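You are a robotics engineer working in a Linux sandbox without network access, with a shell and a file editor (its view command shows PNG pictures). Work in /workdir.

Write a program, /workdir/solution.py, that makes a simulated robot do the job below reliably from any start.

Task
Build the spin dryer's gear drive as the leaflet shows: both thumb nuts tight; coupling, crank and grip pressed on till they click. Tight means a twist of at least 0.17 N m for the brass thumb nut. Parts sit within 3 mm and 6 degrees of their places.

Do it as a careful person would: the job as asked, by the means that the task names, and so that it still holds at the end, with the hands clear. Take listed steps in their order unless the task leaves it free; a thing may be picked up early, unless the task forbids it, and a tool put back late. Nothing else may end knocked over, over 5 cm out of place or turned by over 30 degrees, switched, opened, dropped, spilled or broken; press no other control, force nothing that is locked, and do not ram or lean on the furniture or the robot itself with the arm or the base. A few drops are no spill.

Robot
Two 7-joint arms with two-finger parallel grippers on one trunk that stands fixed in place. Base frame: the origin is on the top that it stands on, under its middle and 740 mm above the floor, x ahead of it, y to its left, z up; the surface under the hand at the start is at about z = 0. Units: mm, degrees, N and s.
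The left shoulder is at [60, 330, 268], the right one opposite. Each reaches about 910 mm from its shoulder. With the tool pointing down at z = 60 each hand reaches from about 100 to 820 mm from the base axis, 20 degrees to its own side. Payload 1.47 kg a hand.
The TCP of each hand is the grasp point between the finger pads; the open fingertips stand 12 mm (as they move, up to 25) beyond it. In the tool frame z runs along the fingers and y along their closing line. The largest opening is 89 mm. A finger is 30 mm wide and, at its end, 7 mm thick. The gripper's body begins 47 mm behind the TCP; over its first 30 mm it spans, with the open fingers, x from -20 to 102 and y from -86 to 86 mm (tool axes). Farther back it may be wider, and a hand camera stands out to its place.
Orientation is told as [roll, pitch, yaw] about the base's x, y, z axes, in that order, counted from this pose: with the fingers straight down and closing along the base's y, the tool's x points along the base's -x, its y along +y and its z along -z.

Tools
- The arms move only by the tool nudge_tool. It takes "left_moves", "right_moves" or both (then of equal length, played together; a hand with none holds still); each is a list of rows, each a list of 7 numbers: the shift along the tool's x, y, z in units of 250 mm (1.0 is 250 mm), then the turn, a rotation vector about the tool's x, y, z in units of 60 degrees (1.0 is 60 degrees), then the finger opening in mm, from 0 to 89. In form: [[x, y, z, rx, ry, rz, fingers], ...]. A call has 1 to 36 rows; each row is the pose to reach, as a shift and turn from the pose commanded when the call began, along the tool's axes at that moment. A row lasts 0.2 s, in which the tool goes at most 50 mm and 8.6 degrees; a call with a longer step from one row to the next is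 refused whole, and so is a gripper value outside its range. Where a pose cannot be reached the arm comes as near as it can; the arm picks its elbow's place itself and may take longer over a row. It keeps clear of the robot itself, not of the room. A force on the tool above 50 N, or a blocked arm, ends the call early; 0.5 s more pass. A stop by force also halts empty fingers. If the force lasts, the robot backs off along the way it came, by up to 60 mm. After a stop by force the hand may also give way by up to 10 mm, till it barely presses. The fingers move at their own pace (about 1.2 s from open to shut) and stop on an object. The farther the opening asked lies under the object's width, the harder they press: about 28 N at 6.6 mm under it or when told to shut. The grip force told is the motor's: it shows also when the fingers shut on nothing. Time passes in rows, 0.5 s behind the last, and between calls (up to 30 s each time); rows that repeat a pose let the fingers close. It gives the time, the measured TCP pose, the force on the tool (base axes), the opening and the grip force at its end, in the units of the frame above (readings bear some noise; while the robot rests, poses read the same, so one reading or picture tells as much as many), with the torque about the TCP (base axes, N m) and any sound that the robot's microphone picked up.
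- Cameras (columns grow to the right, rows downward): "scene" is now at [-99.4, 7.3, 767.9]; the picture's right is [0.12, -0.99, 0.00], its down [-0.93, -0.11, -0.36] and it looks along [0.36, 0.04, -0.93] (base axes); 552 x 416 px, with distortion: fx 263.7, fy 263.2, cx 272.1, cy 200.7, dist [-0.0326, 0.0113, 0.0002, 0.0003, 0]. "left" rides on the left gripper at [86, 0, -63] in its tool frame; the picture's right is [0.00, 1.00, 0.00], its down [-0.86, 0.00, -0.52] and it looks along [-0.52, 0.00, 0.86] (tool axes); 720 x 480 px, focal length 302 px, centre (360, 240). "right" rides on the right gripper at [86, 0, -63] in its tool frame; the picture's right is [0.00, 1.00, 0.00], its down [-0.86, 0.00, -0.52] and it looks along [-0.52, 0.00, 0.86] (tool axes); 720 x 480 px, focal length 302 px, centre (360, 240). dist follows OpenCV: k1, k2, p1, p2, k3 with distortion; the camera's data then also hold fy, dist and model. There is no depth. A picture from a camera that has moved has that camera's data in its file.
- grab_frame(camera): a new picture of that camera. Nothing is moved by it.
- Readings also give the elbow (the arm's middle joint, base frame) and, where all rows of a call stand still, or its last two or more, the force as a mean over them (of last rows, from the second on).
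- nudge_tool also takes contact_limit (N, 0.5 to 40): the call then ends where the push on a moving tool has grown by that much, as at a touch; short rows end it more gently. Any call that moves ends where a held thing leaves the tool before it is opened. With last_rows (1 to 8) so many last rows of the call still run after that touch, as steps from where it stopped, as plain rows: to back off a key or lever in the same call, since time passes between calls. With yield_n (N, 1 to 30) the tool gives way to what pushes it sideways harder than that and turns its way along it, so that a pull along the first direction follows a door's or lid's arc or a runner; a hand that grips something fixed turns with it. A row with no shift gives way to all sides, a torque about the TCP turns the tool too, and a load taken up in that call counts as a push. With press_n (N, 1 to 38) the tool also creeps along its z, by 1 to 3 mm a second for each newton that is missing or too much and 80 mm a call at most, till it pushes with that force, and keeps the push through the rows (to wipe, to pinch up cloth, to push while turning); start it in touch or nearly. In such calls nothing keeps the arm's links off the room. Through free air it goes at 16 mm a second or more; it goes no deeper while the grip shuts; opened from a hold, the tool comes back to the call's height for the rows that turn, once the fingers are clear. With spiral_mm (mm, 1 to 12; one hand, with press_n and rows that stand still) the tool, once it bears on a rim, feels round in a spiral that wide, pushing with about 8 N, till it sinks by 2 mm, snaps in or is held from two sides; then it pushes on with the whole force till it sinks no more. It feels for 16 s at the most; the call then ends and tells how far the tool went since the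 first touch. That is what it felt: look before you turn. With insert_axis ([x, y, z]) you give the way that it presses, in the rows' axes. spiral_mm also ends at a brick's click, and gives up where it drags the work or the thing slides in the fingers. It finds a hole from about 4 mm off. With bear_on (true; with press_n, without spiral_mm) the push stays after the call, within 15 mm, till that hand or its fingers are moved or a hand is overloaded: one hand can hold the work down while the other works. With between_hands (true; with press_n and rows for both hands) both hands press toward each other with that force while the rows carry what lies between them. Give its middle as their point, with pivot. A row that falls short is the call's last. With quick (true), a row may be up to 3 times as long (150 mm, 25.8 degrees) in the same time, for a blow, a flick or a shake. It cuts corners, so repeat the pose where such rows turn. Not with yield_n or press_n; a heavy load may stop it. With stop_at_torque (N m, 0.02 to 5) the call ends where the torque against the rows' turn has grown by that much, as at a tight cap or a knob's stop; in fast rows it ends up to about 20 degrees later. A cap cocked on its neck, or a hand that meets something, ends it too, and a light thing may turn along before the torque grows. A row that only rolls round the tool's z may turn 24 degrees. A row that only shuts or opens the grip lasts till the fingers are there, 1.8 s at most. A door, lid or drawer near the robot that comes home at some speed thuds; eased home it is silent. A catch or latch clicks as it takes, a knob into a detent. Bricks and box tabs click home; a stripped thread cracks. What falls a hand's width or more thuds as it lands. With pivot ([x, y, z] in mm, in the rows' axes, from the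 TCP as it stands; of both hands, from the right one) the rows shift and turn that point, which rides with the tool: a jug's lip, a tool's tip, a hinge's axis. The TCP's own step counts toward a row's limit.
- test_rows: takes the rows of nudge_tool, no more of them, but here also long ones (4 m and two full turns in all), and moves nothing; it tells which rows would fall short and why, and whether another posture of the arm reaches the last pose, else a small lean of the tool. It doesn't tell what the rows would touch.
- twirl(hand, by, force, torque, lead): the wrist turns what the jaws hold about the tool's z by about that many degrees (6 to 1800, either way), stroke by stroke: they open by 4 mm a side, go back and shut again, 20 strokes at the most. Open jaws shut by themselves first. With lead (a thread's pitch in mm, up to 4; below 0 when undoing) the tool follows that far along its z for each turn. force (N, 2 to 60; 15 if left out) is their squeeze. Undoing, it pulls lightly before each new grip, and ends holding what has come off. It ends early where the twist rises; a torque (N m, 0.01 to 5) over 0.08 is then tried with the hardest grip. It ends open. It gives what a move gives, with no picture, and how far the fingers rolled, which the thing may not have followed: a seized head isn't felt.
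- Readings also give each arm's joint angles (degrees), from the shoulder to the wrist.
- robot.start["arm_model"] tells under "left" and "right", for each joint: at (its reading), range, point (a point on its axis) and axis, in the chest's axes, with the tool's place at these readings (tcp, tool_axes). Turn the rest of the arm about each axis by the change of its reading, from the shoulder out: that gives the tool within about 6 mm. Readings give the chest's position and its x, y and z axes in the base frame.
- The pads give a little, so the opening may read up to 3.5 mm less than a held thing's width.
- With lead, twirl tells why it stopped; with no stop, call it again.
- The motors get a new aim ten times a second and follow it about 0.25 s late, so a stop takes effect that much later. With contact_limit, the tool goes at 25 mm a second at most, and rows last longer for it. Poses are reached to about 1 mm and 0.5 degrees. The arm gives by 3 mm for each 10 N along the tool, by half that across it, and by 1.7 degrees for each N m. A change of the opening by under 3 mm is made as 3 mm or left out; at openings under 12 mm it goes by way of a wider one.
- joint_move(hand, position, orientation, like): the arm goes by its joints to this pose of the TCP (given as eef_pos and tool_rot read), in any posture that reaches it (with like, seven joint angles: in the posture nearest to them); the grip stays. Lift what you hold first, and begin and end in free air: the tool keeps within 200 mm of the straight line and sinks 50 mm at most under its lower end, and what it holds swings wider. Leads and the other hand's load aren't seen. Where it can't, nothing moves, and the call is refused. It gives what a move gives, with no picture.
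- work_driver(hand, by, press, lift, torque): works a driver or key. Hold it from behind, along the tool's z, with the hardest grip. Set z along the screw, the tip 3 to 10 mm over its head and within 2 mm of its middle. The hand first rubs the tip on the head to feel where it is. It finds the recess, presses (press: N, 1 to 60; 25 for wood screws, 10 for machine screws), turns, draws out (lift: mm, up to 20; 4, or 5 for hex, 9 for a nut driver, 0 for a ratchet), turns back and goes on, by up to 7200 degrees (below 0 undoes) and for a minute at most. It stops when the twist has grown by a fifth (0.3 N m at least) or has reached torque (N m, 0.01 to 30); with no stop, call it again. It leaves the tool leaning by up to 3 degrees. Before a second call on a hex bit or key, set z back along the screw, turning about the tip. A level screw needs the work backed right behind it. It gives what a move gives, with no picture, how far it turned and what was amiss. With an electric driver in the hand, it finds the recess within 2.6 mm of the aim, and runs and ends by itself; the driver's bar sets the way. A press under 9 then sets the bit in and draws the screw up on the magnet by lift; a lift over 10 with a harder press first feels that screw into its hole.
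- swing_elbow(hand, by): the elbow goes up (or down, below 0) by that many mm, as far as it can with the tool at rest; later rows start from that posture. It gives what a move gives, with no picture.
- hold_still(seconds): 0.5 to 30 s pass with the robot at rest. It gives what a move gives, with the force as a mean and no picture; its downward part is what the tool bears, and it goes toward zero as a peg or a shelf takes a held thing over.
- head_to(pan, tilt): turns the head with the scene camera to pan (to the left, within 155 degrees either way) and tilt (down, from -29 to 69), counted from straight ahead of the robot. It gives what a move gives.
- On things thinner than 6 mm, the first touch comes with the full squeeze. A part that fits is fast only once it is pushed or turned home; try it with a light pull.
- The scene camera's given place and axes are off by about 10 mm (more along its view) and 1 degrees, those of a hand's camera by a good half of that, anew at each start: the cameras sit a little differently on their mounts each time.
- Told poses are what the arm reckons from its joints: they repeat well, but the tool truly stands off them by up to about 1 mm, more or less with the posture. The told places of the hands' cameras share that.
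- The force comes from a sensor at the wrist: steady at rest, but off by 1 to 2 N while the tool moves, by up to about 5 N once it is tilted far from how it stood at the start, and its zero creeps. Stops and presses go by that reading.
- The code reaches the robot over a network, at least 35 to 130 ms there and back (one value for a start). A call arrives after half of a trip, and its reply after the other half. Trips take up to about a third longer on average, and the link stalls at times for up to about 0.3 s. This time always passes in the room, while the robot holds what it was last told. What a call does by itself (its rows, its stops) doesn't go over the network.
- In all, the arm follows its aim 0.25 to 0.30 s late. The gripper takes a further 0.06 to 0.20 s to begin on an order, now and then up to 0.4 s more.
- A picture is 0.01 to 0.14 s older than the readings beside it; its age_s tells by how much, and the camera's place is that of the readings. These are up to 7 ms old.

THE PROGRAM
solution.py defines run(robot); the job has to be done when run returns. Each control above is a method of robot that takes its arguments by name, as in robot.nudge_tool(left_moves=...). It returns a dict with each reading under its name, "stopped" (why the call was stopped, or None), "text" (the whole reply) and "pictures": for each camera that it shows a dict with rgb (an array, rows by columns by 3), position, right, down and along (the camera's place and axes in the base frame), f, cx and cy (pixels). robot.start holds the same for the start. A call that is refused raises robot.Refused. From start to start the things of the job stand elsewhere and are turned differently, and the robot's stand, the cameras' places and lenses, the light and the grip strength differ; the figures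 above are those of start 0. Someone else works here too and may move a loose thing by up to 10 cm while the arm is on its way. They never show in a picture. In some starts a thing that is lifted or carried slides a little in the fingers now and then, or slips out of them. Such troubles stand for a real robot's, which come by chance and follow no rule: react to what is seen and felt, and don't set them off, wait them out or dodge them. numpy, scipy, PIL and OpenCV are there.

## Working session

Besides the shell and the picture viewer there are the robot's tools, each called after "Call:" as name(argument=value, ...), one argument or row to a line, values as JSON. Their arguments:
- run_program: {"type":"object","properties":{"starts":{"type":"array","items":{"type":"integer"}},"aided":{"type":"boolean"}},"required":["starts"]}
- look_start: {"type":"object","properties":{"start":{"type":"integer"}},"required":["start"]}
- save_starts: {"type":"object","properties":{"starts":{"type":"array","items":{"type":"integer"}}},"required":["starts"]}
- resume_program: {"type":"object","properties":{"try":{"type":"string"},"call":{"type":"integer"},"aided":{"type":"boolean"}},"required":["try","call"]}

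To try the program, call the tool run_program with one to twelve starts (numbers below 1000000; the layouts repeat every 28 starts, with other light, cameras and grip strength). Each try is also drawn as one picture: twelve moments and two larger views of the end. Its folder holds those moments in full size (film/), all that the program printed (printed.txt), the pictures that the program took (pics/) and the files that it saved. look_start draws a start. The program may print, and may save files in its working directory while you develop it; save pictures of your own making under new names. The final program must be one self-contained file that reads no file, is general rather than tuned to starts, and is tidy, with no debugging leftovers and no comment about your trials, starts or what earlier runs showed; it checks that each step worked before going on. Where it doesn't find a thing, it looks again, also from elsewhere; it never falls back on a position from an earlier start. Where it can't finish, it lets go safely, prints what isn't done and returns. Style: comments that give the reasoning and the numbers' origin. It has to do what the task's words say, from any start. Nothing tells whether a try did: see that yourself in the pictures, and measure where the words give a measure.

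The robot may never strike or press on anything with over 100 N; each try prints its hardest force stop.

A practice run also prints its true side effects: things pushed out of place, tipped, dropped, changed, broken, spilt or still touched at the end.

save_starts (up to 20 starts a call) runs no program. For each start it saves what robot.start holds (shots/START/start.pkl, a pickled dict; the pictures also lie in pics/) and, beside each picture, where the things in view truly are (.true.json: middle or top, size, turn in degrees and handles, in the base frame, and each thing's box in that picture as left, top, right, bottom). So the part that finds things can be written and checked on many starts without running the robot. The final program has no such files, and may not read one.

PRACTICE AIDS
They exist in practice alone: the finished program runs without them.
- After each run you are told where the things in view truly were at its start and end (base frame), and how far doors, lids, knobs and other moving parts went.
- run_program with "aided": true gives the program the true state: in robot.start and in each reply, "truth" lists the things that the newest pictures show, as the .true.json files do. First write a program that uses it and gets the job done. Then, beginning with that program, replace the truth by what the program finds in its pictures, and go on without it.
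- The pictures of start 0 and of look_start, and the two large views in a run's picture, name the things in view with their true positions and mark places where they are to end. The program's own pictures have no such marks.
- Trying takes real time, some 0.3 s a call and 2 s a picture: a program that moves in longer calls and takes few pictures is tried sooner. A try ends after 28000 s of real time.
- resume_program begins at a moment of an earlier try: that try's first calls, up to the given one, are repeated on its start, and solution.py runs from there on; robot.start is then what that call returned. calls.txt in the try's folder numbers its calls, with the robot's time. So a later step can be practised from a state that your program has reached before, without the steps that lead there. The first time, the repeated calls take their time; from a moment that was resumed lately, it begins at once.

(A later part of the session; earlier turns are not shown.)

```bash
cd /workdir && cat src/e_arm.py src/f_bench.py
```

```text
# ---------------------------------------------------------------------------------------------
# The arms: kinematics, and balls that stand for their bulk
# ---------------------------------------------------------------------------------------------

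SHOULDER = {"left": np.array([60.0, 330, 268]), "right": np.array([60.0, -330, 268])}
SENSE = {"left": -1, "right": 1}  # the left arm counts joints 1, 3, 5 and 7 the other way round
# From each joint to the next with all readings at 0, and the joints' ranges (from arm_model).
LINKS = np.array([(0, 0, 0), (0, 0, 0), (52.5, 0, 293), (-77.5, 0, 342.5), (0, 0, 0), (-76, 0, 97),
                  (0, 0, 149.8)])
LOWEST = np.array([-175, -116, -175, -3, -175, -95, -175.0]) + 4
HIGHEST = np.array([175, 118, 175, 181, 175, 178, 175.0]) - 4
# (joint, x, y, z, radius) in the frame behind that joint, from the right arm's outline in the
# scene camera; the left arm is its mirror image. The last three balls are the wrist.
ARM_BALLS = np.array([(1, 0, -15, 0, 55), (1, 0, 78, 0, 55), (1, 0, 88, 65, 48), (1, 0, 75, 130, 52),
                      (1, 0, 0, 140, 58), (2, 15, 0, 215, 52), (3, 0, 0, 0, 58), (3, 0, -65, 0, 55),
                      (3, -38, -78, 65, 48), (3, -77.5, -62, 130, 52), (3, -77.5, 0, 140, 55),
                      (4, 0, -10, -130, 48), (4, 0, -62, -115, 45), (4, 0, -72, -55, 42),
                      (4, 0, -62, 0, 48), (5, 0, 0, 0, 52), (5, -76, 0, 0, 52), (5, -76, 0, 60, 45)])
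UPPER_ARM, WRIST = slice(0, 5), slice(len(ARM_BALLS) - 3, None)  # the latter with the hand
COLUMNS = {side: Body(cores=[drum(65, 0, 25, *at[:2], 12), drum(52, 0, 200, *at[:2], 12),
                             lathe([(52, 150), (65, 220), (65, 310), (40, 325)], *at[:2], 12)])
           for side, at in SHOULDER.items()}
# The scene camera's post: foot, ball head, clamp plate and the rod that leans back.
POST = Body(cores=[drum(50, 0, 38, n=12), drum(34, 38, 92, n=12), box((-112, 78), (-30, 30), (90, 112)),
                   np.vstack([ring(18, 106, -10, n=8), ring(18, 800, -150, n=8)])])
STAND = [(body, np.eye(4)) for body in (POST, *COLUMNS.values())]


def frames(side, Q):
    """For postures Q: each joint's place, the axes behind it, and the tool's pose."""
    Q = np.radians(np.atleast_2d(Q))
    place, axes = np.tile(SHOULDER[side], (len(Q), 1)), np.tile(np.eye(3), (len(Q), 1, 1))
    places, all_axes = [], []
    for j in range(7):
        about = np.array([0, 1, 0] if j % 2 else [0, 0, SENSE[side]])
        axes = axes @ Rotation.from_rotvec(Q[:, j, None] * about).as_matrix()
        places.append(place)
        all_axes.append(axes)
        place = place + axes @ LINKS[j]
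    tool = np.tile(np.eye(4), (len(Q), 1, 1))
    tool[:, :3, :3], tool[:, :3, 3] = axes * [-1, -1, 1], place
    return np.stack(places, 1), np.stack(all_axes, 1), tool


def postures(side, goals):
    """Elbow-up postures for these tool poses, and which of them get there."""
    goals = np.reshape(goals, (-1, 4, 4))
    bearing = heading((goals[:, :3, 3] - 200 * goals[:, :3, 2] - SHOULDER[side]).T)
    Q = np.tile([0.0, 10, 0, 115, 0, 55, 0], (len(goals), 1))
    Q[:, 0] = SENSE[side] * bearing
    Q[:, 6] = wrap(SENSE[side] * (bearing - heading(goals[:, :2, 0].T)))
    willing = np.array([1, 1, 0.02, 1, 1, 1, 1])  # joint 3 would swing the elbow sideways
    for _ in range(40):
        places, axes, tool = frames(side, Q)
        miss = np.c_[(goals[:, :3, 3] - tool[:, :3, 3]) / 300,
                     Rotation.from_matrix(goals[:, :3, :3] @ tool[:, :3, :3].swapaxes(1, 2)).as_rotvec()]
        A = np.where(np.arange(7)[:, None] % 2, axes[..., 1], SENSE[side] * axes[..., 2])
        J = np.concatenate([np.cross(A, tool[:, None, :3, 3] - places) / 300, A], 2)
        WJ = J * willing[:, None]
        step = np.degrees(WJ @ np.linalg.solve(J.swapaxes(1, 2) @ WJ + 1e-4 * np.eye(6), miss[..., None]))[..., 0]
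        if np.abs(step).max() < 1e-3:
            break
        Q = np.clip(Q + step / np.maximum(1, np.abs(step).max(1, keepdims=True) / 15), LOWEST, HIGHEST)
    return Q, np.abs(miss).max(1) < 1e-3


def hand_balls(opening):
    """(x, y, z, radius) in the tool frame: fingertips, ribs, knuckles, body and camera."""
    half, tip = opening / 2, fingertip(opening)
    balls = [(x, s * (half + y), tip - back, r) for s in (1, -1) for xs, y, back, r in (
        ((-12, -4, 4, 12), 3.5, 4, 4), ((-12, 0, 12), 3.5, 13, 4), ((-8, 8), 6, 20, 8),
        ((-8, 8), 6, 34, 9), ((0,), 16, 56, 20)) for x in xs]
    balls += [(0, s * y, -72, 25) for s in (1, -1) for y in (15, max(half + 17, 40))]
    return np.array(balls + [(45, 0, -72, 22), (82, 0, -70, 23), (0, 0, -110, 48), (0, 0, -150, 45)], float)


def arm_balls(side, Q, hand):
    """The middles (posture, ball, xyz) and the radii of the balls of an arm and its hand."""
    places, axes, tool = frames(side, Q)
    j = ARM_BALLS[:, 0].astype(int)
    arm = places[:, j] + np.einsum("nbij,bj->nbi", axes[:, j], ARM_BALLS[:, 1:4] * [1, SENSE[side], 1])
    hand_at = tool[:, None, :3, 3] + np.einsum("nij,bj->nbi", tool[:, :3, :3], hand[:, :3])
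    return np.concatenate([arm, hand_at], 1), np.r_[ARM_BALLS[:, 4], hand[:, 3]]


class Trouble(Exception):
    """A step did not work."""


class Blocked(Trouble):
    """A hand did not get to where it was sent."""


class Arm:
    """One arm's controls, in poses of the base frame."""

    def __init__(self, robot, side):
        self.robot, self.side = robot, side
        self.clicked = False  # whether a click was heard since this was last reset
        self.read(robot.start)
        self.asked = 89.0  # the opening last asked for
        self.load = None  # (part, its pose in the tool frame)
        self.clear_z = None  # while the hand is down at its work: the height that it came from
        self.told_camera = inv(self.pose) @ told_pose(robot.start["pictures"][side])
        self.camera = self.told_camera  # the camera's true pose in the tool frame, once calibrated
        self.trust = 0.0  # how well the fingers' outline bore that pose out

    def read(self, reply):
        self.pose = shift(*reply[self.side + "_eef_pos"])
        self.pose[:3, :3] = Rotation.from_euler("xyz", reply[self.side + "_tool_rot"], degrees=True).as_matrix()
        self.pose = self.pose @ TOOL_DOWN
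        self.joints = np.array(reply[self.side + "_joint angles"], float)
        self.opening = reply[self.side + "_grip_width"]
        self.force = np.array(reply[self.side + "_force"], float)
        self.torque = np.array(reply[self.side + "_wrist_torque"], float)
        self.stopped = reply["stopped"]
        heard = [line for line in reply["text"].splitlines() if line.startswith("heard")]
        self.clicked |= any(word in line for line in heard for word in ("snap", "click"))

    def play(self, poses, openings=None, **options):
        """One row for each pose; the fingers stay as asked, or take these openings."""
        openings = openings or [self.asked] * len(poses)
        steps = [inv(self.pose) @ T for T in poses]
        rows = [np.r_[D[:3, 3] / 250, turn_of(D) / 60, opening].round(6).tolist()
                for D, opening in zip(steps, openings)]
        self.asked = openings[-1]
        self.read(self.robot.nudge_tool(**{self.side + "_moves": rows}, **options))

    def line(self, goal, mm=25.0, degrees=8.0, **options):
        """Go straight to goal, with at most these steps a row, and come to rest."""
        D = inv(self.pose) @ goal
        n = int(np.clip(np.ceil(max(norm(D[:3, 3]) / mm, norm(turn_of(D)) / degrees)), 1, 33))
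        shares = [(k + 1) / n for k in range(n)] + [1, 1]
        self.play([self.pose @ shift(*s * D[:3, 3]) @ turn(*s * turn_of(D)) for s in shares], **options)

    def go(self, goal, **options):
        """The same, where nothing ought to be in the way."""
        self.line(goal, **options)
        if self.stopped or self.off(goal):
            raise Blocked(f"the {self.side} hand did not get there: {self.stopped or 'out of reach'}")

    def set_fingers(self, opening):
        self.play([self.pose], [opening])

    def joint_move(self, q):
        goal = frames(self.side, q)[2][0]
        angles = Rotation.from_matrix((goal @ TOOL_DOWN)[:3, :3]).as_euler("xyz", degrees=True)
        self.read(self.robot.joint_move(hand=self.side, position=goal[:3, 3].tolist(),
                                        orientation=angles.tolist(), like=q.tolist()))

    def push(self, most, farthest):
        """From a touch, press down with up to that force till it clicks or has gone that far; then ease off.

        The arm gives by 0.3 mm/N along the tool and 0.15 across. It also bends sideways under a push,
        which would cock the part or turn the crank, so each step gives way to the side force and
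        takes back half of the drift.
        A held part is rocked about its foot as well: that takes the friction out of the fit, which
        is about half of the force needed.
        """
        start, free, aim = self.pose, self.force, np.zeros(3)
        for _ in range(18):
            load = self.force - free
            if self.clicked or start[2, 3] - self.pose[2, 3] > farthest or (load[2] > most - 2 and not self.load):
                break
            step = np.r_[np.clip(0.2 * load[:2] + (start - self.pose)[:2, 3] / 2, -1.5, 1.5), -min(0.3 * (most - load[2]), 2.5)]
            goal, rocking = shift(*step) @ self.pose, []
            if self.load and load[2] > most - 6:
                foot = shift(*self.load[1][:3, 3])
                rocking = [goal @ foot @ turn(x=4 * np.sin(k * np.pi / 4)) @ inv(foot) for k in range(1, 16)]
            self.play(rocking + [goal] * 2)
            if self.stopped:
                return
            aim += step
        self.play([shift(*(self.pose - start)[:3, 3] - aim) @ self.pose] * 2)

    def tighten(self, by, torque):
        """Turn a nut on by that many degrees at the most; the twist that it took, if it stopped."""
        self.read(self.robot.twirl(hand=self.side, by=float(by), torque=torque, lead=1.0))
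        self.asked = self.opening
        slipped_at = re.search(r"at about ([\d.]+) N m", self.stopped or "")
        return float(slipped_at[1]) if slipped_at else torque * ("torque asked" in (self.stopped or ""))

    def trace(self, q):
        """Lead the tool along the way that the joints would take to q."""
        n = int(np.abs(q - self.joints).sum() / 3) + 2
        poses = list(frames(self.side, np.linspace(self.joints, q, n))[2][1:])
        for k in range(0, len(poses), 18):
            self.play(poses[k:k + 18])
            if self.stopped:
                return

    def off(self, goal):
        """Whether the tool has stayed clearly short of goal."""
        miss = inv(self.pose) @ goal
        return norm(miss[:3, 3]) > 4 or norm(turn_of(miss)) > 3

    def look(self, picture=None):
        picture = picture or self.robot.grab_frame(camera=self.side)["pictures"][self.side]
        if self.trust < 0.92 and not self.load:
            self.calibrate(View(picture, self.told_camera))
        tool = told_pose(picture) @ inv(self.told_camera)
        view = View(picture, tool @ self.camera, [(fingers(self.opening), tool)])
        view.tool = tool
        return view

    def calibrate(self, view):
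        """Find where the camera truly sits from the outline of the fingers in its picture."""
        body = fingers(self.opening)
        # Its told place is off by about 5 mm and half a degree, which is more than one fit finds.
        guesses = [self.told_camera @ inv(self.camera)] + [shift(*at) for at in box(*[(-6, 6)] * 3)]
        for guess in guesses:
            T = view.fit(body, guess, [5, 5, 5, 0.5, 0.5, 0.5], self.told_camera, reach=30)
            if view.match(body, T) > self.trust:
                self.camera, self.trust = inv(T) @ self.told_camera, view.match(body, T)
            if self.trust > 0.88:
                break

# ---------------------------------------------------------------------------------------------
# The bench: what stands where, and safe ways for the arms between it
# ---------------------------------------------------------------------------------------------

class Part:
    def __init__(self, key):
        self.key, self.kind, self.body = key, KINDS[key], KINDS[key].body
        self.pose = None  # None while it is in a hand or not found
        self.last_place = None  # where it was last known to be
        self.lay = None  # its pose when it was last taken
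        self.fallen = False  # whether it may have come to rest in an unusual way
        self.circled = False  # whether it has been looked for from all round its last place
        self.placed = False  # whether it is on its pin
        self.done = False
        self.attempts = 0  # at mounting it, since it was last taken
        self.votes = 0j  # how its mark is turned on the base: one pitch is a full turn of this number

    def lose(self, place):
        self.pose, self.last_place, self.placed, self.circled = None, np.array(place), False, False


def above(T, by):
    """Backed off from a tool pose, half way between straight up and back along the fingers."""
    way = np.array([0, 0, 1]) - T[:3, 2]
    return shift(*by * way / norm(way)) @ T


def distance(a, b):
    """Between postures, in degrees of the shoulder's swing; the wrist's joints move less bulk."""
    return norm((a - b) * [1, 1, 1, 0.7, 0.4, 0.4, 0.25], axis=-1)


def sweep(corners):
    """Postures every 2 degrees along a way by the joints."""
    return np.vstack([np.linspace(a, b, int(distance(a, b) / 2) + 2) for a, b in zip(corners, corners[1:])])


def road_map(side):
    """A lattice of postures with the fingers down, and the links between neighbours."""
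    reaches, heights = (190, 250, 330, 430, 540, 640), (150, 210, 280, 350, 420)
    ahead, reached = postures(side, [shift(*SHOULDER[side][:2]) @ shift(reach, 0, z) @ turn(x=180)
                                     for reach in reaches for z in heights])
    bearings, rolls = range(-168, 169, 12), range(-150, 151, 60)
    nodes = np.array([[bearing, q[1], 0, q[3], 0, q[5], roll] for bearing in bearings for roll in rolls for q in ahead])
    index = np.arange(len(nodes)).reshape(len(bearings), len(rolls), len(reaches), len(heights))
    links = np.vstack([np.c_[np.delete(index, 0, k).ravel(), np.delete(index, -1, k).ravel()] for k in range(4)])
    return nodes, links[reached[links % len(ahead)].all(1)]


ROADS = {side: road_map(side) for side in SHOULDER}


class Bench:
    ROOMY = 25.0  # mm of air that make a way through the room safe; more earns nothing
    RISE = 80.0  # from this far above, the hand comes down to its work in a straight line

    def __init__(self, robot):
        self.robot = robot
        self.arms = {side: Arm(robot, side) for side in SHOULDER}
        self.room = Room()
        self.base = Part("base")
        self.parts = [Part(key) for key in ORDER]
        self.rest = []  # (body, pose) of the bridge's rest, once seen
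        self.errand = None  # the (side, tool pose) last set out for
        self.shunned = []  # those that proved hard to get to

    def other(self, arm):
        return self.arms["left" if arm.side == "right" else "right"]

    def things(self, but=()):
        return [(p.body, p.pose) for p in [self.base] + self.parts if p.pose is not None and p not in but] + self.rest

    def hand(self, arm):
        """The balls of a hand as it is now, with its load."""
        balls = hand_balls(max(arm.opening, 12))
        if arm.load:
            part, held = arm.load
            corners = carry(held, np.vstack([v[::max(1, len(v) // 12)] for v in part.body.lumps]))
            balls = np.vstack([balls, np.c_[corners, np.full(len(corners), 2.0)]])
        return balls

    def air(self, side, Q, hand, but=(), close=False):
        """The air round each ball in each posture; the other arm's column counts, not its links.

        In close work things are known to a millimetre, so air round the fingers counts fourfold.
        """
        middles, radii = arm_balls(side, Q, hand)

        def gaps(things, middles=middles, radii=radii):
            flat = middles.reshape(-1, 3)
            least = np.min([body.distance(carry(inv(T), flat)) for body, T in things], axis=0)
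            return least.reshape(middles.shape[:2]) - radii

        air = middles[..., 2] - radii
        # At work the fingertips may all but touch the top; on the way, a part may have been put anywhere.
        air = np.where(radii > 15, 2, 50) * air if close else air - 40
        if self.things(but):
            air = np.minimum(air, gaps(self.things(but)) * (np.where(radii > 15, 2, 4) if close else 1))
        air = np.minimum(air, self.room.distance(middles) - radii)
        air[:, UPPER_ARM] = np.inf  # it stays above all but the leaflet, and far from that
        air = np.minimum(air, self.room.inside(self.room.walls, middles) - radii)
        air = np.minimum(air, gaps([thing for thing in STAND if thing[0] is not COLUMNS[side]]))
        own = norm(middles[:, WRIST, None] - middles[:, None, UPPER_ARM], axis=-1) - radii[UPPER_ARM]
        air[:, WRIST] = np.min([air[:, WRIST], own.min(2) - radii[WRIST],
                                gaps([(COLUMNS[side], np.eye(4))], middles[:, WRIST], radii[WRIST])], axis=0)
        return air

    def between(self, side, Q, hand, Q_other, hand_other):
        """The air from each ball of one arm, in each posture, to the other arm in any of its postures."""
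        a, ra = arm_balls(side, Q, hand)
        b, rb = arm_balls("left" if side == "right" else "right", Q_other, hand_other)
        gaps = [KDTree(b[:, sized].reshape(-1, 3)).query(a, distance_upper_bound=300)[0] - rb[sized].max()
                for sized in (rb < 10, (rb >= 10) & (rb < 30), (rb >= 30) & (rb < 50), rb >= 50)]
        return np.min(gaps, axis=0) - ra

    def rate(self, side, goals, opening, but=()):
        """The worth of working at each tool pose: about the air there and on the way down, in mm."""
        Q, reached = postures(side, [above(T, up * self.RISE) for T in goals for up in (0, 0.25, 1)])
        air = np.full(len(Q), -999.0)
        if reached.any():
            air[reached] = self.air(side, Q[reached], hand_balls(opening), but, close=True).min(1)
            # The robot keeps its hand, taken as wide open, 20 mm off its columns.
            middles, radii = arm_balls(side, Q[reached], hand_balls(89))
            for column in COLUMNS.values():
                gaps = column.distance(middles[:, WRIST].reshape(-1, 3)).reshape(len(middles), -1) - radii[WRIST]
                air[reached] = np.minimum(air[reached], 2 * (gaps.min(1) - 20))
        air = np.minimum(air.reshape(-1, 3).min(1), self.ROOMY)
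        # Prefer joints far from their ends, an arm that isn't stretched and a wrist that is bent.
        ends = np.minimum(Q - LOWEST, HIGHEST - Q)[:, [3, 5, 6]] - [0, 0, 10]
        slack = np.c_[ends, Q[:, 3] - 55, np.abs(Q[:, 5]) - 20].min(1).reshape(-1, 3).min(1)
        worth = np.where(air > 0, air * np.interp(slack, [-20, 0, 20], [0.1, 0.4, 1]) + slack / 100 + 0.3, air)
        for shunned_side, U in self.shunned:
            alike = [side == shunned_side and norm(T[:3, 3] - U[:3, 3]) < 30 and norm(turn_of(inv(U) @ T)) < 35
                     for T in goals]
            worth = np.where(alike, 0.2 * worth - 1, worth)
        return worth

    def route(self, arm, goal=None, parking=None):
        """Postures that lead through free air to the posture goal.

        Or, given what it costs to stay at each posture of the road map, round the other arm to one of them.
        """
        side, hand, other = arm.side, self.hand(arm), self.other(arm)
        nodes, links = ROADS[side]
        nodes = np.vstack([nodes, arm.joints, arm.joints if goal is None else goal])
        first, last = len(nodes) - 2, len(nodes) - 1

        def air_round(Q):
            air = self.air(side, Q, hand)
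            if goal is None:
                air = np.minimum(air, self.between(side, Q, hand, other.joints, self.hand(other)))
            return air, arm_balls(side, Q, hand)[0]

        ends = list(zip(*air_round(nodes[first:])))

        def toll(Q):
            """The factor on a way's length. Its ends may be tight; away from them each ball is to get clear."""
            air, middles = air_round(Q)
            due = np.min([there - 2 + 0.1 * norm(middles - at, axis=2) for there, at in ends], axis=0)
            lack = (np.minimum(due, self.ROOMY) - air).max(1).clip(0)
            return 1 + (lack / 4) ** 2 + 1e5 * (lack > 18)

        def cost(a, b):
            return toll(sweep(nodes[[a, b]])).max() * distance(nodes[a], nodes[b])

        if goal is not None and toll(sweep(nodes[first:])).max() < 1.5:
            return nodes[first:]
        tolls = np.r_[toll(nodes[:first]), 1, 1]
        near = [(end, k) for end in (first, last)[:1 if goal is None else 2]
                for k in np.argsort(distance(nodes[end], nodes[:first]) * tolls[:first])[:20]]
        links = np.vstack([links, near])
        costs = tolls[links].max(1) * distance(*nodes[links.T])
        known = np.zeros(len(links), bool)
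        if goal is None:
            links = np.vstack([links, np.c_[np.full(first, last), np.arange(first)]])
            costs, known = np.r_[costs, parking + 1], np.r_[known, np.ones(first, bool)]
        number = {frozenset(link): k for k, link in enumerate(links.tolist())}
        while True:  # only the links of the best way are looked at closely
            graph = csr_matrix((costs + 1e-6, links.T), (len(nodes),) * 2)
            total, onward = dijkstra(graph, directed=False, indices=last, return_predecessors=True)
            if total[first] > 2e4:
                raise Blocked(f"the {side} arm finds no free way")
            way = [first]
            while way[-1] != last:
                way.append(onward[way[-1]])
            used = [number[frozenset(link)] for link in zip(way, way[1:])]
            if known[used].all():
                break
            for k in [k for k in used if not known[k]]:
                costs[k], known[k] = cost(*links[k]), True
        way, run, short = way[:-1] if goal is None else way, np.cumsum(np.r_[0, costs[used]]), [0]
        while short[-1] < len(way) - 1:  # cut the corners that can be cut
            a = short[-1]
            short.append(next(b for b in range(len(way) - 1, a, -1)
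                              if b == a + 1 or cost(way[a], way[b]) < run[b] - run[a] + 10))
        return nodes[[way[k] for k in short]]

    def make_room(self, arm, Q):
        """Move the other arm out of the way of these postures of arm."""
        idle, Q = self.other(arm), np.vstack([arm.joints, Q])

        def apart(P, Q):
            return self.between(idle.side, P, self.hand(idle), Q, self.hand(arm)).min(1)

        if apart(idle.joints, Q) > 35:
            return
        room = apart(ROADS[idle.side][0], Q[np.linspace(0, len(Q) - 1, 12).astype(int)])
        self.follow(idle, self.route(idle, parking=np.interp(room, [10, 15, 50, 150], [1e5, 3000, 60, 0])))
        if apart(idle.joints, Q) < 8:
            raise Blocked(f"the {idle.side} arm can't make room")

    def follow(self, arm, route):
        for goal in route[1:]:
            start = arm.joints
            if np.abs(goal - start).max() < 0.5:
                continue
            # joint_move takes only legs that keep near their straight line.
            legs = int(np.abs((goal - start) / [55, 40, 90, 60, 90, 70, 400]).max()) + 1
            for q in np.linspace(start, goal, legs + 1)[1:]:
                try:
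                    arm.joint_move(q)
                except self.robot.Refused:
                    arm.trace(q)
                if arm.stopped or arm.off(frames(arm.side, q)[2][0]):
                    raise Blocked(f"the {arm.side} arm did not get there: {arm.stopped or 'out of reach'}")

    def travel(self, arm, goal, up=0.0):
        """Go through free air to up above goal, with room made for going on down."""
        self.errand = arm.side, goal
        over, there = postures(arm.side, [above(goal, up), goal])[0]
        route = self.route(arm, over)
        self.make_room(arm, sweep([*route, there]))
        self.follow(arm, route)
```

```bash
cd /workdir && cat src/g_search.py src/h_handling.py
```

```text
# ---------------------------------------------------------------------------------------------
# Looking round
# ---------------------------------------------------------------------------------------------

class Lookout(Bench):
    SURE = 0.27  # the least score of a sighting that counts

    def __init__(self, robot):
        super().__init__(robot)
        balls = [arm_balls(side, arm.joints, self.hand(arm)) for side, arm in self.arms.items()]
        self.first_balls = np.vstack([b[0][0] for b in balls]), np.concatenate([b[1] for b in balls])
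        self.surveyed = False
        self.mirages = []  # (key, place) of sightings that a close look did not bear out

    def robot_mask(self, view, arm=None):
        """The pixels that the robot takes up in a picture of that arm's camera, or the scene's."""
        mask = np.uint8(view.cover(view.hiding + STAND))
        for one in self.arms.values():
            middles, radii = arm_balls(one.side, one.joints, self.hand(one))
            depths = (middles[0] - view.eye) @ view.pose[:3, 2]
            for pixel, r, depth in list(zip(view.project(middles[0]), radii, depths))[:WRIST.start if one is arm else None]:
                if depth > 1.2 * r and np.abs(pixel).max() < 3000:
                    cv2.circle(mask, tuple(map(int, pixel)), int(1.1 * r * view.f[0] / depth), 1, -1)
        return mask > 0

    def study(self, arm, picture=None):
        """A hand camera's picture, with the top and the tints worked out."""
        view = arm.look(picture)
        view.blind = self.robot_mask(view, arm)
        self.room.find_top(view, view.blind)
        view.tints = tints(view)
        return view

    def scan_scene(self, picture=None):
        picture = picture or self.robot.grab_frame(camera="scene")["pictures"]["scene"]
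        view = View(picture, told_pose(picture))
        self.room.find_top(view, self.robot_mask(view))
        self.room.learn(view)
        self.chart()

    def chart(self):
        if not self.surveyed:  # later, slanting views would only blur the outline
            self.room.outline(self.first_balls)
        self.room.chart(self.things() + STAND)

    def spot(self, view, parts, near=None):
        """(score, key, pose) of what a picture shows of these parts, apart from the other things."""
        others = self.things(but=parts)
        if any(p.key == "bridge" for p in parts):
            others = [thing for thing in others if thing[0] is not REST]

        def where(point):
            return (self.room.inside(self.room.edges, point) > 10 and norm(point - view.eye) < 680
                    and (near is None or norm((point - near)[:2]) < 130))

        return [(score, key, T) for key, odds in {p.key: 0.9 if p.fallen else 0.75 for p in parts}.items()
                for score, T in sightings(view, key, view.blind, where, odds)
                if score > self.SURE and not overlaps(KINDS[key].body, T, others)]

    def assign(self, seen, parts):
        """Give each of these parts its best sighting at a place of its own; return those that have none."""
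        taken, left = [], list(parts)
        # The crank's hub by itself looks much like the spacer, so a larger thing counts for more.
        for _, key, T in sorted(seen, key=lambda one: -one[0] * KINDS[one[1]].body.radius ** 0.25):
            alike = [p for p in left if p.key == key]
            if alike and not overlaps(KINDS[key].body, T, taken):
                part = min(alike, key=lambda p: 0 if p.last_place is None else norm(p.last_place - T[:3, 3]))
                part.pose = T
                taken.append((part.body, T))
                left.remove(part)
                if key == "bridge" and T[2, 3] > 10:
                    self.rest = [(REST, shift(z=-T[2, 3]) @ T)]
        return left

    def viewpoints(self):
        """Cells on the top, and tool poses high over them with how well each would show each cell."""
        cells = self.room.cells[::8, ::8].reshape(-1, 3)
        cells, points = cells[self.room.inside(self.room.edges, cells) > -100] + [0, 0, 10], []
        for side, arm in self.arms.items():
            poses = [shift(*SHOULDER[side][:2]) @ turn(z=a) @ shift(reach, 0, z) @ turn(z=yaw) @ TOOL_DOWN
                     for a in range(-180, 180, 20) for reach in (280, 400, 520, 640) for z in (240, 330)
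                     for yaw in range(0, 360, 60)]
            poses = [T for T in poses if self.room.inside(self.room.edges, T[:3, 3]) > 30
                     and self.room.inside(self.room.walls, carry(T, [(0, 0, 0), arm.camera[:3, 3]])).min() > 130]
            for T, q, reached in zip(poses, *postures(side, poses)):
                if reached:
                    x, y, depth = carry(inv(T @ arm.camera), cells).T
                    # The picture spans 1.19 by 0.79 to each side; the fingers fill its lower middle.
                    shown = (abs(x) < 1.05 * depth) & (y > -0.68 * depth) & (y < np.where(abs(x) > 0.75 * depth, 0.6, 0.08) * depth)
                    points.append((arm, T, q, shown * np.clip((640 - norm([x, y, depth], axis=0)) / 200, 0, 1)))
        return cells, points

    def search(self, views=()):
        """Look from one place after another till all missing parts are found."""
        held = [arm.load[0] for arm in self.arms.values() if arm.load]
        missing = [p for p in [self.base] + self.parts if p.pose is None and p not in held]
        cells, points = self.viewpoints()
        unseen, seen = np.ones(len(cells)), []
        for _ in range(16):
            for part in missing:
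                part.pose = None
            for view in views:
                seen += [(score * (0.5 if any(key == k and norm(T[:3, 3] - at) < 15 for k, at in self.mirages) else 1), key, T)
                         for score, key, T in self.spot(view, missing)]
                self.room.learn(view)
            left = self.assign([one for one in seen if one[0] > self.SURE], missing)
            self.chart()
            if not left:
                return
            # A moved or fallen part is near its last place; at first the parts lie round the middle.
            likely = sum(1 / (1 + (norm(cells - self.room.middle, axis=1) / 450) ** 4) if p.last_place is None
                         else 1 / (1 + (norm((cells - p.last_place)[:, :2], axis=1) / 130) ** 3) for p in left)
            likely *= unseen * (self.room.inside(self.room.edges, cells) > 0)
            arm, shown = self.go_to_look(points, cells, likely)
            unseen *= 1 - 0.9 * shown
            views = [self.study(arm)]
        raise Trouble("not found: " + ", ".join(p.kind.name for p in left))

    def scout(self):
        """Look at what is still unseen round the parts and the shoulders, for the arms need room there."""
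        cells, points = self.viewpoints()
        places = [T[:2, 3] for _, T in self.things()] + [at[:2] for at in SHOULDER.values()]
        unseen = np.interp(np.min([norm(cells[:, :2] - at, axis=1) for at in places], axis=0), [200, 400], [1, 0])
        for _ in range(4):
            likely = unseen * (self.room.distance(cells + [0, 0, 220]) < 0)
            if max(point[3] @ likely for point in points) < 8:
                return
            arm, shown = self.go_to_look(points, cells, likely)
            unseen *= 1 - 0.9 * shown
            self.room.learn(self.study(arm))
            self.chart()

    def go_to_look(self, points, cells, likely):
        """Take a free hand to the viewpoint that shows the most of the likely cells."""
        choices = []
        for arm, T, q, shown in sorted(points, key=lambda point: -point[3] @ likely):
            if not arm.load and self.air(arm.side, q, self.hand(arm)).min() > 20:
                eye = (T @ arm.camera)[:3, 3]
                shown = shown * ~np.any([body.hides(eye, cells, 15) for body, _ in STAND], axis=0)
                choices.append((shown @ likely / (1 + np.abs(q - arm.joints)[:6].max() / 300), arm, T, shown))
                if len(choices) == 80:
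                    break
        for _, arm, T, shown in sorted(choices, key=lambda choice: -choice[0]):
            try:
                self.travel(arm, T)
                return arm, shown
            except Trouble:
                continue
        raise Trouble("no hand can get anywhere to look")

    def circle(self, place):
        """Pictures of a place from up to four sides."""
        poses = [shift(*place[:2], z) @ turn(z=yaw) @ shift(-back) @ TOOL_DOWN
                 for yaw in range(0, 360, 30) for z, back in ((170, 50), (240, 20))]
        choices = [(arm, T, q) for side, arm in self.arms.items()
                   for T, q, worth in zip(poses, postures(side, poses)[0], self.rate(side, poses, 50)) if worth > 10]
        views = []
        while choices and len(views) < 4:
            choices.sort(key=lambda choice: distance(choice[2], choice[0].joints) + choice[1][2, 3])
            arm, T, _ = choices.pop(0)
            try:
                self.travel(arm, T)
            except Trouble:
                continue
            views.append(self.study(arm))
            choices = [choice for choice in choices if choice[1][:3, 0] @ T[:3, 0] < 0.3]
        if len(views) < 2:
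            raise Trouble("there is no room to look from several sides")
        return views

    def survey(self):
        self.scan_scene(self.robot.start["pictures"]["scene"])
        views = [self.study(arm, self.robot.start["pictures"][side]) for side, arm in self.arms.items()]
        for view in views:
            self.room.learn(view)
        self.chart()
        for arm in self.arms.values():
            arm.set_fingers(50)  # narrower fingers hide less, and need less room
        try:
            self.search(views)
        except Trouble:  # a missing part is looked for again when its turn comes
            if self.base.pose is None:
                self.search()
        self.scan_scene()
        self.scout()
        self.surveyed = True
        self.look_at_base()

    def look_at_base(self):
        """Measure the base from close by; only its pins tell its two ends apart."""
        poses = [shift(*self.base.pose[:2, 3], 150) @ turn(z=yaw) @ shift(x=20) @ TOOL_DOWN
                 for yaw in heading(self.base.pose[:, 0]) + np.array([60, 90, 120, 240, 270, 300])]
        choices = [(worth, side, T) for side, arm in self.arms.items()
                   for worth, T in zip(self.rate(side, poses, arm.opening), poses)]
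        for _, side, T in sorted(choices, key=lambda choice: -choice[0])[:6]:
            try:
                self.travel(self.arms[side], T)
            except Trouble:
                continue
            view, others = self.arms[side].look(), self.things([self.base])
            U = view.fit(BASE, self.base.pose, [5, 5, 0, 0, 0, 3], others=others, reach=15)
            ends = [view.fit(FITTINGS, U @ turn(z=a), [1, 1, 0, 0, 0, 1], others=others) for a in (0, 180)]
            pins = [view.match(PINS, U, others) for U in ends]
            if max(pins) > min(pins) + 0.1:
                self.base.pose = ends[np.argmax(pins)]
                return
        raise Trouble("the base can't be made out")


def overlaps(body, T, things):
    """Whether a body stands where one of these things is."""
    middles = carry(T, [v.mean(0) for v in body.lumps])
    return any(other.distance(carry(inv(U), middles)).min() < 3
               or body.distance(carry(inv(T) @ U, [v.mean(0) for v in other.lumps])).min() < 3 for other, U in things)

# ---------------------------------------------------------------------------------------------
# Taking parts up and setting them down
# ---------------------------------------------------------------------------------------------

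def rest_for(kind, G):
    """How a part held at G can be set down: upright, or else on its side with the hand on top."""
    back = -G[:3, 2]
    if back[2] > 0.3:  # the hand would lean by less than 72 degrees
        return np.eye(4)
    # The bridge has no side to lie on; set aslant on an edge, it tips flat.
    sides = [T for T in kind.rests if 10 < tilt(T) < 170] or [shift(z=14) @ turn(x=a) for a in (-60, 60)]
    if kind.round:
        return sides[0] @ turn(z=90 - heading(back))
    return max(sides, key=lambda T: T[2, :3] @ back)


def finger_corners(width):
    """The middles of the fingers' corners, which are rounded by 4 mm."""
    return box((-12, 12), (-width / 2 - 7, width / 2 + 7), fingertip(width) - np.array([4, 50]))


def grasps(part, lay, width, low, top, at=0.0):
    """For a hold on a part that lies so: its width, the tool poses in the part's frame, and their drawbacks."""
    round, holds, drawbacks = part.kind.round or at == CRANK_ARM, [], []
    if tilt(lay) < 10:
        ways = itertools.product(range(0, 360, 15 if round else 180), (0, -25, 25, -45, 45))
    else:  # the fingers are to close about level
        sides = (0, 180) if abs(lay[2, 1]) < 0.75 else ()
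        if round:
            sides = range(0, 360, 30) if tilt(lay) > 170 else heading(lay[2]) + np.array([0, 180])
        ways = [(side, heading((lay @ turn(z=side))[2, [2, 0]]) + lean)
                for side in sides for lean in range(-70, 71, 7)]
    tip, bulk = fingertip(width), hand_balls(width + 16)
    bulk = bulk[bulk[:, 3] > 15]
    slides = box(np.arange(-20, 21), [0], np.arange(-10, 30, 0.5) - tip)
    corners = slides[:, None] + finger_corners(width)
    axis = np.linspace([at, 0, low], [at, 0, top], 40)
    for side, lean in ways:
        F = shift(at, 0, (low + top) / 2) @ turn(z=side) @ turn(y=lean) @ TOOL_DOWN
        rest = rest_for(part.kind, F)
        # Slide the fingers in their plane till the pads cover the most of the hold's length.
        free = np.all([carry(T @ F, corners)[..., 2].min(1) >= 5.5 for T in (lay, rest)], axis=0)
        if tilt(rest) < 10 or part.kind.pitch or at:  # keep off the gear or the crank's arm
            free &= carry(F, corners)[..., 2].min(1) > low + 3.99
        x, _, z = np.moveaxis(carry(inv(F), axis) - slides[:, None], -1, 0)
        cover = ((abs(x) < 12) & (z < tip - 2) & (z > tip - 45)).mean(1) * free
        k = np.argmax(cover - 0.005 * abs(slides[:, 0]))
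        off_top = all((carry(T @ F @ shift(*slides[k]), bulk[:, :3])[:, 2] > bulk[:, 3] + 3).all() for T in (lay, rest))
        # Beside the white gear, the spacer has to be held by the pads' edge.
        for aside in (0, -7, 7) if part.key == "spacer" and lean == 0 else (0,):
            if cover[k] > 0.2 and off_top:
                holds.append(F @ shift(*slides[k]) @ shift(aside))
                stays_lying = 10 < tilt(lay) < 170 and tilt(rest) > 10
                drawbacks.append(6 * (1 - cover[k]) + min(abs(wrap(lean)), 60) / 30 + 16 * stays_lying)
    return width, np.reshape(holds, (-1, 4, 4)), np.array(drawbacks)


def endwise_grasps(part, lay):
    """The same with the fingers closing along a lying part's axis; they serve to lay it down elsewhere."""
    x, low, top = CRANK_WEB if part.key == "crank" else (0, 0, part.body.points[:, 2].max())
    width, holds = top - low, []
    for side, lean in itertools.product((-90, 90), (0, -25, 25)):
        G = shift(x, 0, (low + top) / 2) @ turn(z=heading(lay[2]) + lean) @ turn(y=-90) @ turn(z=side)
        to_top = (carry(lay @ G, finger_corners(width))[:, 2].min() - 5.5) / -(lay @ G)[2, 2]
        holds.append(G @ shift(z=min(to_top, 10 - fingertip(width))))
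    return width, np.array(holds), np.array([18, 20, 20] * 2)


def all_grasps(part, cramped):
    """Every family of grasps for a part as it lies; where it is cramped, also with the pads' edges."""
    kind, families = part.kind, []
    spare = kind.spare_holds if cramped or part.fallen or part.key == "crank" else ()
    floor = carry(part.pose, part.body.points)[:, 2].min()  # a fallen part may lie on something flat
    for lay in [part.pose] + [shift(z=-floor) @ part.pose] * bool(part.fallen and floor > 3):
        families += [grasps(part, lay, *hold) for hold in (kind.hold, *spare)]
        if abs(tilt(lay) - 90) < 45 and not kind.pitch % 120:
            families.append(endwise_grasps(part, lay))
    return [(width, holds @ shift(aside), drawbacks + abs(aside) / 2)
            for width, holds, drawbacks in families if len(holds) for aside in ((0, -7, 7) if cramped else (0,))]


def mouth_agrees(view, T):
    """1 if the grip's end that faces the camera bears its pose out, -1 if not: only its foot has a dark hole."""
    eye, length = carry(inv(T), view.eye), KINDS["grip"].body.points[:, 2].max()
    end = np.clip(eye[2], 0, length)
    if abs(eye[2] - end) < 0.2 * norm(eye):  # neither end faces it
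        return 0
    hole, face = (np.array([view.colours(view.project(carry(T, ring(r, end + z)))[None]).mean() for z in range(-3, 4)])
                  for r in (2, 6.5))
    return 1 if ((hole / face).min() < 0.65) == (end == 0) else -1


def true_spin(view, kind, T, others):
    """Turn a toothed part about its axis till its teeth fit the picture."""
    fits = [view.fit(kind.body, T @ turn(z=a), [1, 1, 0, 0, 0, 4], others=others, reach=3)
            for a in np.arange(0, kind.pitch - 1, min(kind.pitch / 3, 12))]
    return max(fits, key=lambda U: view.match(kind.body, U, others))


class Handler(Lookout):
    THERE = 0.33  # the least share of its edges by which a part is known again from close by

    def come_over(self, arm, goal):
        self.travel(arm, goal, self.RISE)
        arm.clear_z = arm.pose[2, 3]

    def leave(self, arm):
        """Rise from the work; an empty hand lets go of whatever it is shut on."""
        if arm.clear_z is not None:
            if not arm.load and arm.asked == 0:
                arm.set_fingers(arm.opening + 8)
            arm.line(above(arm.pose, max(arm.clear_z - arm.pose[2, 3], 0)), mm=15)
            arm.clear_z = None
        self.feel_load(arm)

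    def feel_load(self, arm):
        if arm.load and arm.opening < 3:
            part, arm.load = arm.load[0], None
            part.lose(arm.pose[:3, 3])
            part.fallen = True
            raise Trouble(f"the {part.kind.name} slipped out of the fingers")

    def doubt(self, part):
        """Have a part looked for anew."""
        self.mirages.append((part.key, part.pose[:3, 3]))
        part.lose(part.pose[:3, 3])

    def find_again(self, view, part, reach):
        """Measure a part anew from close by; if it isn't there, it is lost."""
        others, middle = self.things([part]), shift(*carry(part.pose, part.body.middle))
        guesses, fits = [part.pose], []
        if part.kind.two_ended and (part.fallen or part.key == "grip"):
            guesses.append(part.body.flipped(part.pose, 1))
        for k, guess in enumerate(guesses):
            T = view.fit(part.body, guess, [3, 3, 0, 0, 0, 4], middle, others, reach=reach)
            mouth = mouth_agrees(view, T) if part.key == "grip" else 0
            fits.append((view.match(part.body, T, others) + 0.3 * mouth - 0.04 * k, T))
        T = max(fits, key=lambda one: one[0])[1]
        if part.kind.pitch and tilt(T) < 10:
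            T = true_spin(view, part.kind, T, others)
        if view.match(part.body, T, others) < self.THERE:
            self.doubt(part)
            raise Trouble(f"the {part.kind.name} is not where it was")
        part.pose = T

    def reach_for(self, arm, part, goal, opening, reaches=(10, 6)):
        """Bring the hand to goal by a part, corrected by a look from above and one from there."""
        arm.set_fingers(opening)
        self.come_over(arm, goal)
        for reach in reaches:
            before = part.pose
            self.find_again(arm.look(), part, reach)
            spins_freely = part.kind.round and before[2, 2] * part.pose[2, 2] > 0.96
            change = (framed(before, part.pose) if spins_freely else part.pose) @ inv(before)
            if norm(turn_of(change)) > 12:
                raise Trouble(f"the {part.kind.name} is turned otherwise than it seemed")
            goal = change @ goal
            arm.go(goal, mm=5, contact_limit=8)
        return goal

    def take(self, arm, part, G, width, opening):
        goal = self.reach_for(arm, part, part.pose @ G, opening)
        arm.set_fingers(0)
        if not -3.5 < arm.opening - width < 2:  # the pads give a little
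            raise Trouble(f"the fingers missed the {part.kind.name}")
        # Shutting has pushed the part to the middle between the pads.
        T = arm.pose @ shift(y=-(inv(arm.pose) @ goal)[1, 3]) @ inv(arm.pose) @ part.pose
        view = arm.look()
        T = view.fit(part.body, T, [1, 1, 0, 0, 0, 2], shift(*arm.pose[:3, 3]), self.things([part]), reach=4)
        arm.load, part.lay, part.attempts = (part, inv(view.tool) @ T), T, 0
        part.lose(T[:3, 3])
        self.leave(arm)

    def regard_load(self, arm, view):
        """Measure how the part sits in the fingers, for it may have slid or swung between the pads.

        One picture can't tell a shift along the line of sight, so only a shift by its weight is allowed.
        """
        part, held = arm.load
        pads = framed(turn(z=heading(view.tool[:, 1]) - 90), view.tool @ shift(z=15))

        def fitted(down, swing):
            guess = pads @ shift(z=-down) @ turn(y=swing) @ inv(pads) @ view.tool @ held
            T = view.fit(part.body, guess, [0, 0.2, 2, 0, 5 * bool(swing), 0], pads, reach=4)
            return view.match(part.body, T) - 0.08 * bool(down) - 0.08 * bool(swing), T

        T = max((fitted(down, swing) for down in (0, -6, -3, 3, 6, 9, 12) for swing in (0, -14, -7, -2, 2, 7, 14)),
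                key=lambda one: one[0])[1]
        arm.load = part, inv(view.tool) @ T
        return T

    def spots(self, part, sides):
        """Poses on the top, free all round and in easy reach of these arms."""
        cells = self.room.cells[::6, ::6].reshape(-1, 3) + [0, 0, 8]
        low = np.min([body.distance(carry(inv(T), cells)) for body, T in self.things([part])], axis=0)
        tall = np.min([self.room.distance(cells), 2 * self.room.inside(self.room.edges, cells)]
                      + [body.distance(cells) for body, _ in STAND], axis=0)
        worth = (np.minimum(low - part.body.radius, 60) + np.minimum(tall, 150) / 2
                 - norm(cells - self.base.pose[:3, 3], axis=1) / 50)
        for side in sides:
            worth -= np.maximum(abs(norm((cells - SHOULDER[side])[:, :2], axis=1) - 470) - 150, 0)
        poses = []
        for _ in range(3):
            best = cells[np.argmax(worth)]
            worth[norm(cells - best, axis=1) < 70] = -np.inf
            poses += [shift(*best[:2]) @ turn(z=a) @ shift(*-part.body.middle[:2]) for a in range(0, 360, 36)]
        return np.array(poses)

    def set_down(self, arm, fit_side):
        """Set the load down where it can be taken better: if it is upright, by the arm of fit_side."""
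        part, held = arm.load
        rest = rest_for(part.kind, inv(held))
        places = self.spots(part, {arm.side, fit_side}) @ rest
        hold = part.kind.spare_holds[0] if part.key == "crank" and tilt(rest) > 10 else part.kind.hold
        width, holds, _ = grasps(part, rest, *hold) if part.key != "bridge" else grasps(part, np.eye(4), *hold)
        holds = holds[holds[:, 2, 2] < holds[:, 2, 2].min() + (0.01 if tilt(rest) < 10 else 0.2)]  # the most upright
        holds = holds[::max(1, len(holds) // 4)]
        onward = self.rate(fit_side, [T @ G for T in places for G in holds], width + 16).reshape(len(places), -1).max(1)
        worth = self.rate(arm.side, places @ inv(held), arm.opening + 16)
        if worth.max() <= 0:
            raise Trouble(f"there is no place for the {part.kind.name}")
        self.put(arm, places[np.argmax(np.where(worth > 0, np.minimum(worth, onward.clip(0)) + worth / 10, -1))])

    def put(self, arm, place):
        """Lower the load till it touches. If that is early, it sat otherwise than thought and has to be looked for."""
        part, held = arm.load
        self.come_over(arm, place @ inv(held))
        for up, speed, force in (20, 5, 6), (6, 4, 6), (-8, 1.5, 3):
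            arm.line(shift(z=up) @ place @ inv(arm.load[1]), mm=speed, degrees=4, contact_limit=force)
            self.feel_load(arm)
            if arm.stopped:
                break
            if up == 20:
                self.regard_load(arm, arm.look())
        part.pose = place
        if abs((arm.pose @ arm.load[1] - place)[2, 3]) > 4:
            part.lose(place[:3, 3])
            part.fallen = True
        arm.load = None
        arm.set_fingers(arm.opening + 16)
        self.leave(arm)

    def drag(self, part):
        """Slide a part that no hand can get round out into the open, under the shut fingertips."""
        middles = np.array([lump.mean(0) for lump in part.body.lumps])
        middle = carry(part.pose, middles[norm(middles - part.body.middle, axis=1).argmin()])
        plumb = middle + box([0], [0], np.arange(60))
        top = plumb[part.body.distance(carry(inv(part.pose), plumb)) < 0][-1]
        bulk, things = carry(part.pose, part.body.filling(150)), self.things([part]) + STAND

        def crowding(way):
            gaps = np.min([body.distance(carry(inv(T), bulk + way)) for body, T in things], axis=0)
            return np.exp(-np.minimum(gaps, self.room.distance(bulk + way) - 20).clip(-10) / np.array([[3], [15]])).mean(1)

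        ways = ring(35, 0, n=24)
        costs = [crowding(way)[1] + sum(crowding(way * share)[0] for share in (0.25, 0.5, 0.75, 1)) for way in ways]
        # A leaning hand presses with its corner.
        goals = np.array([shift(*top) @ shift(z=8) @ turn(z=a) @ turn(y=lean) @ TOOL_DOWN
                          @ shift(12 * np.sign(lean), 0, 4 - fingertip(0)) for a in range(0, 360, 20) for lean in (0, -30, 30)])
        choices = [(min(worth, 10) / costs[k] * -T[2, 2], side, T, ways[k]) for k in np.argsort(costs)[:3] for side in self.arms
                   for T, worth in zip(goals, np.minimum(*(self.rate(side, shift(*way) @ shift(z=-4) @ goals, 0, [part])
                                                           for way in (0 * ways[k], ways[k]))))]
        merit, side, goal, way = max(choices, key=lambda choice: choice[0])
        if merit <= 0:
            self.shunned.clear()
            self.doubt(part)
            raise Trouble(f"no hand can get at the {part.kind.name}")
        arm = self.arms[side]
        self.reach_for(arm, part, shift(z=10) @ goal, 0, reaches=[10])
        arm.line(shift(z=-20) @ arm.pose, mm=1.5, contact_limit=2)
        # The fingertips hold better on a part than the part does on the top, where it slides at a third of the push.
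        arm.play([shift(*way * share) @ arm.pose for share in np.linspace(0, 1, 12)], press_n=3)
        part.lose(middle + way)
        part.fallen = True
        self.leave(arm)
```

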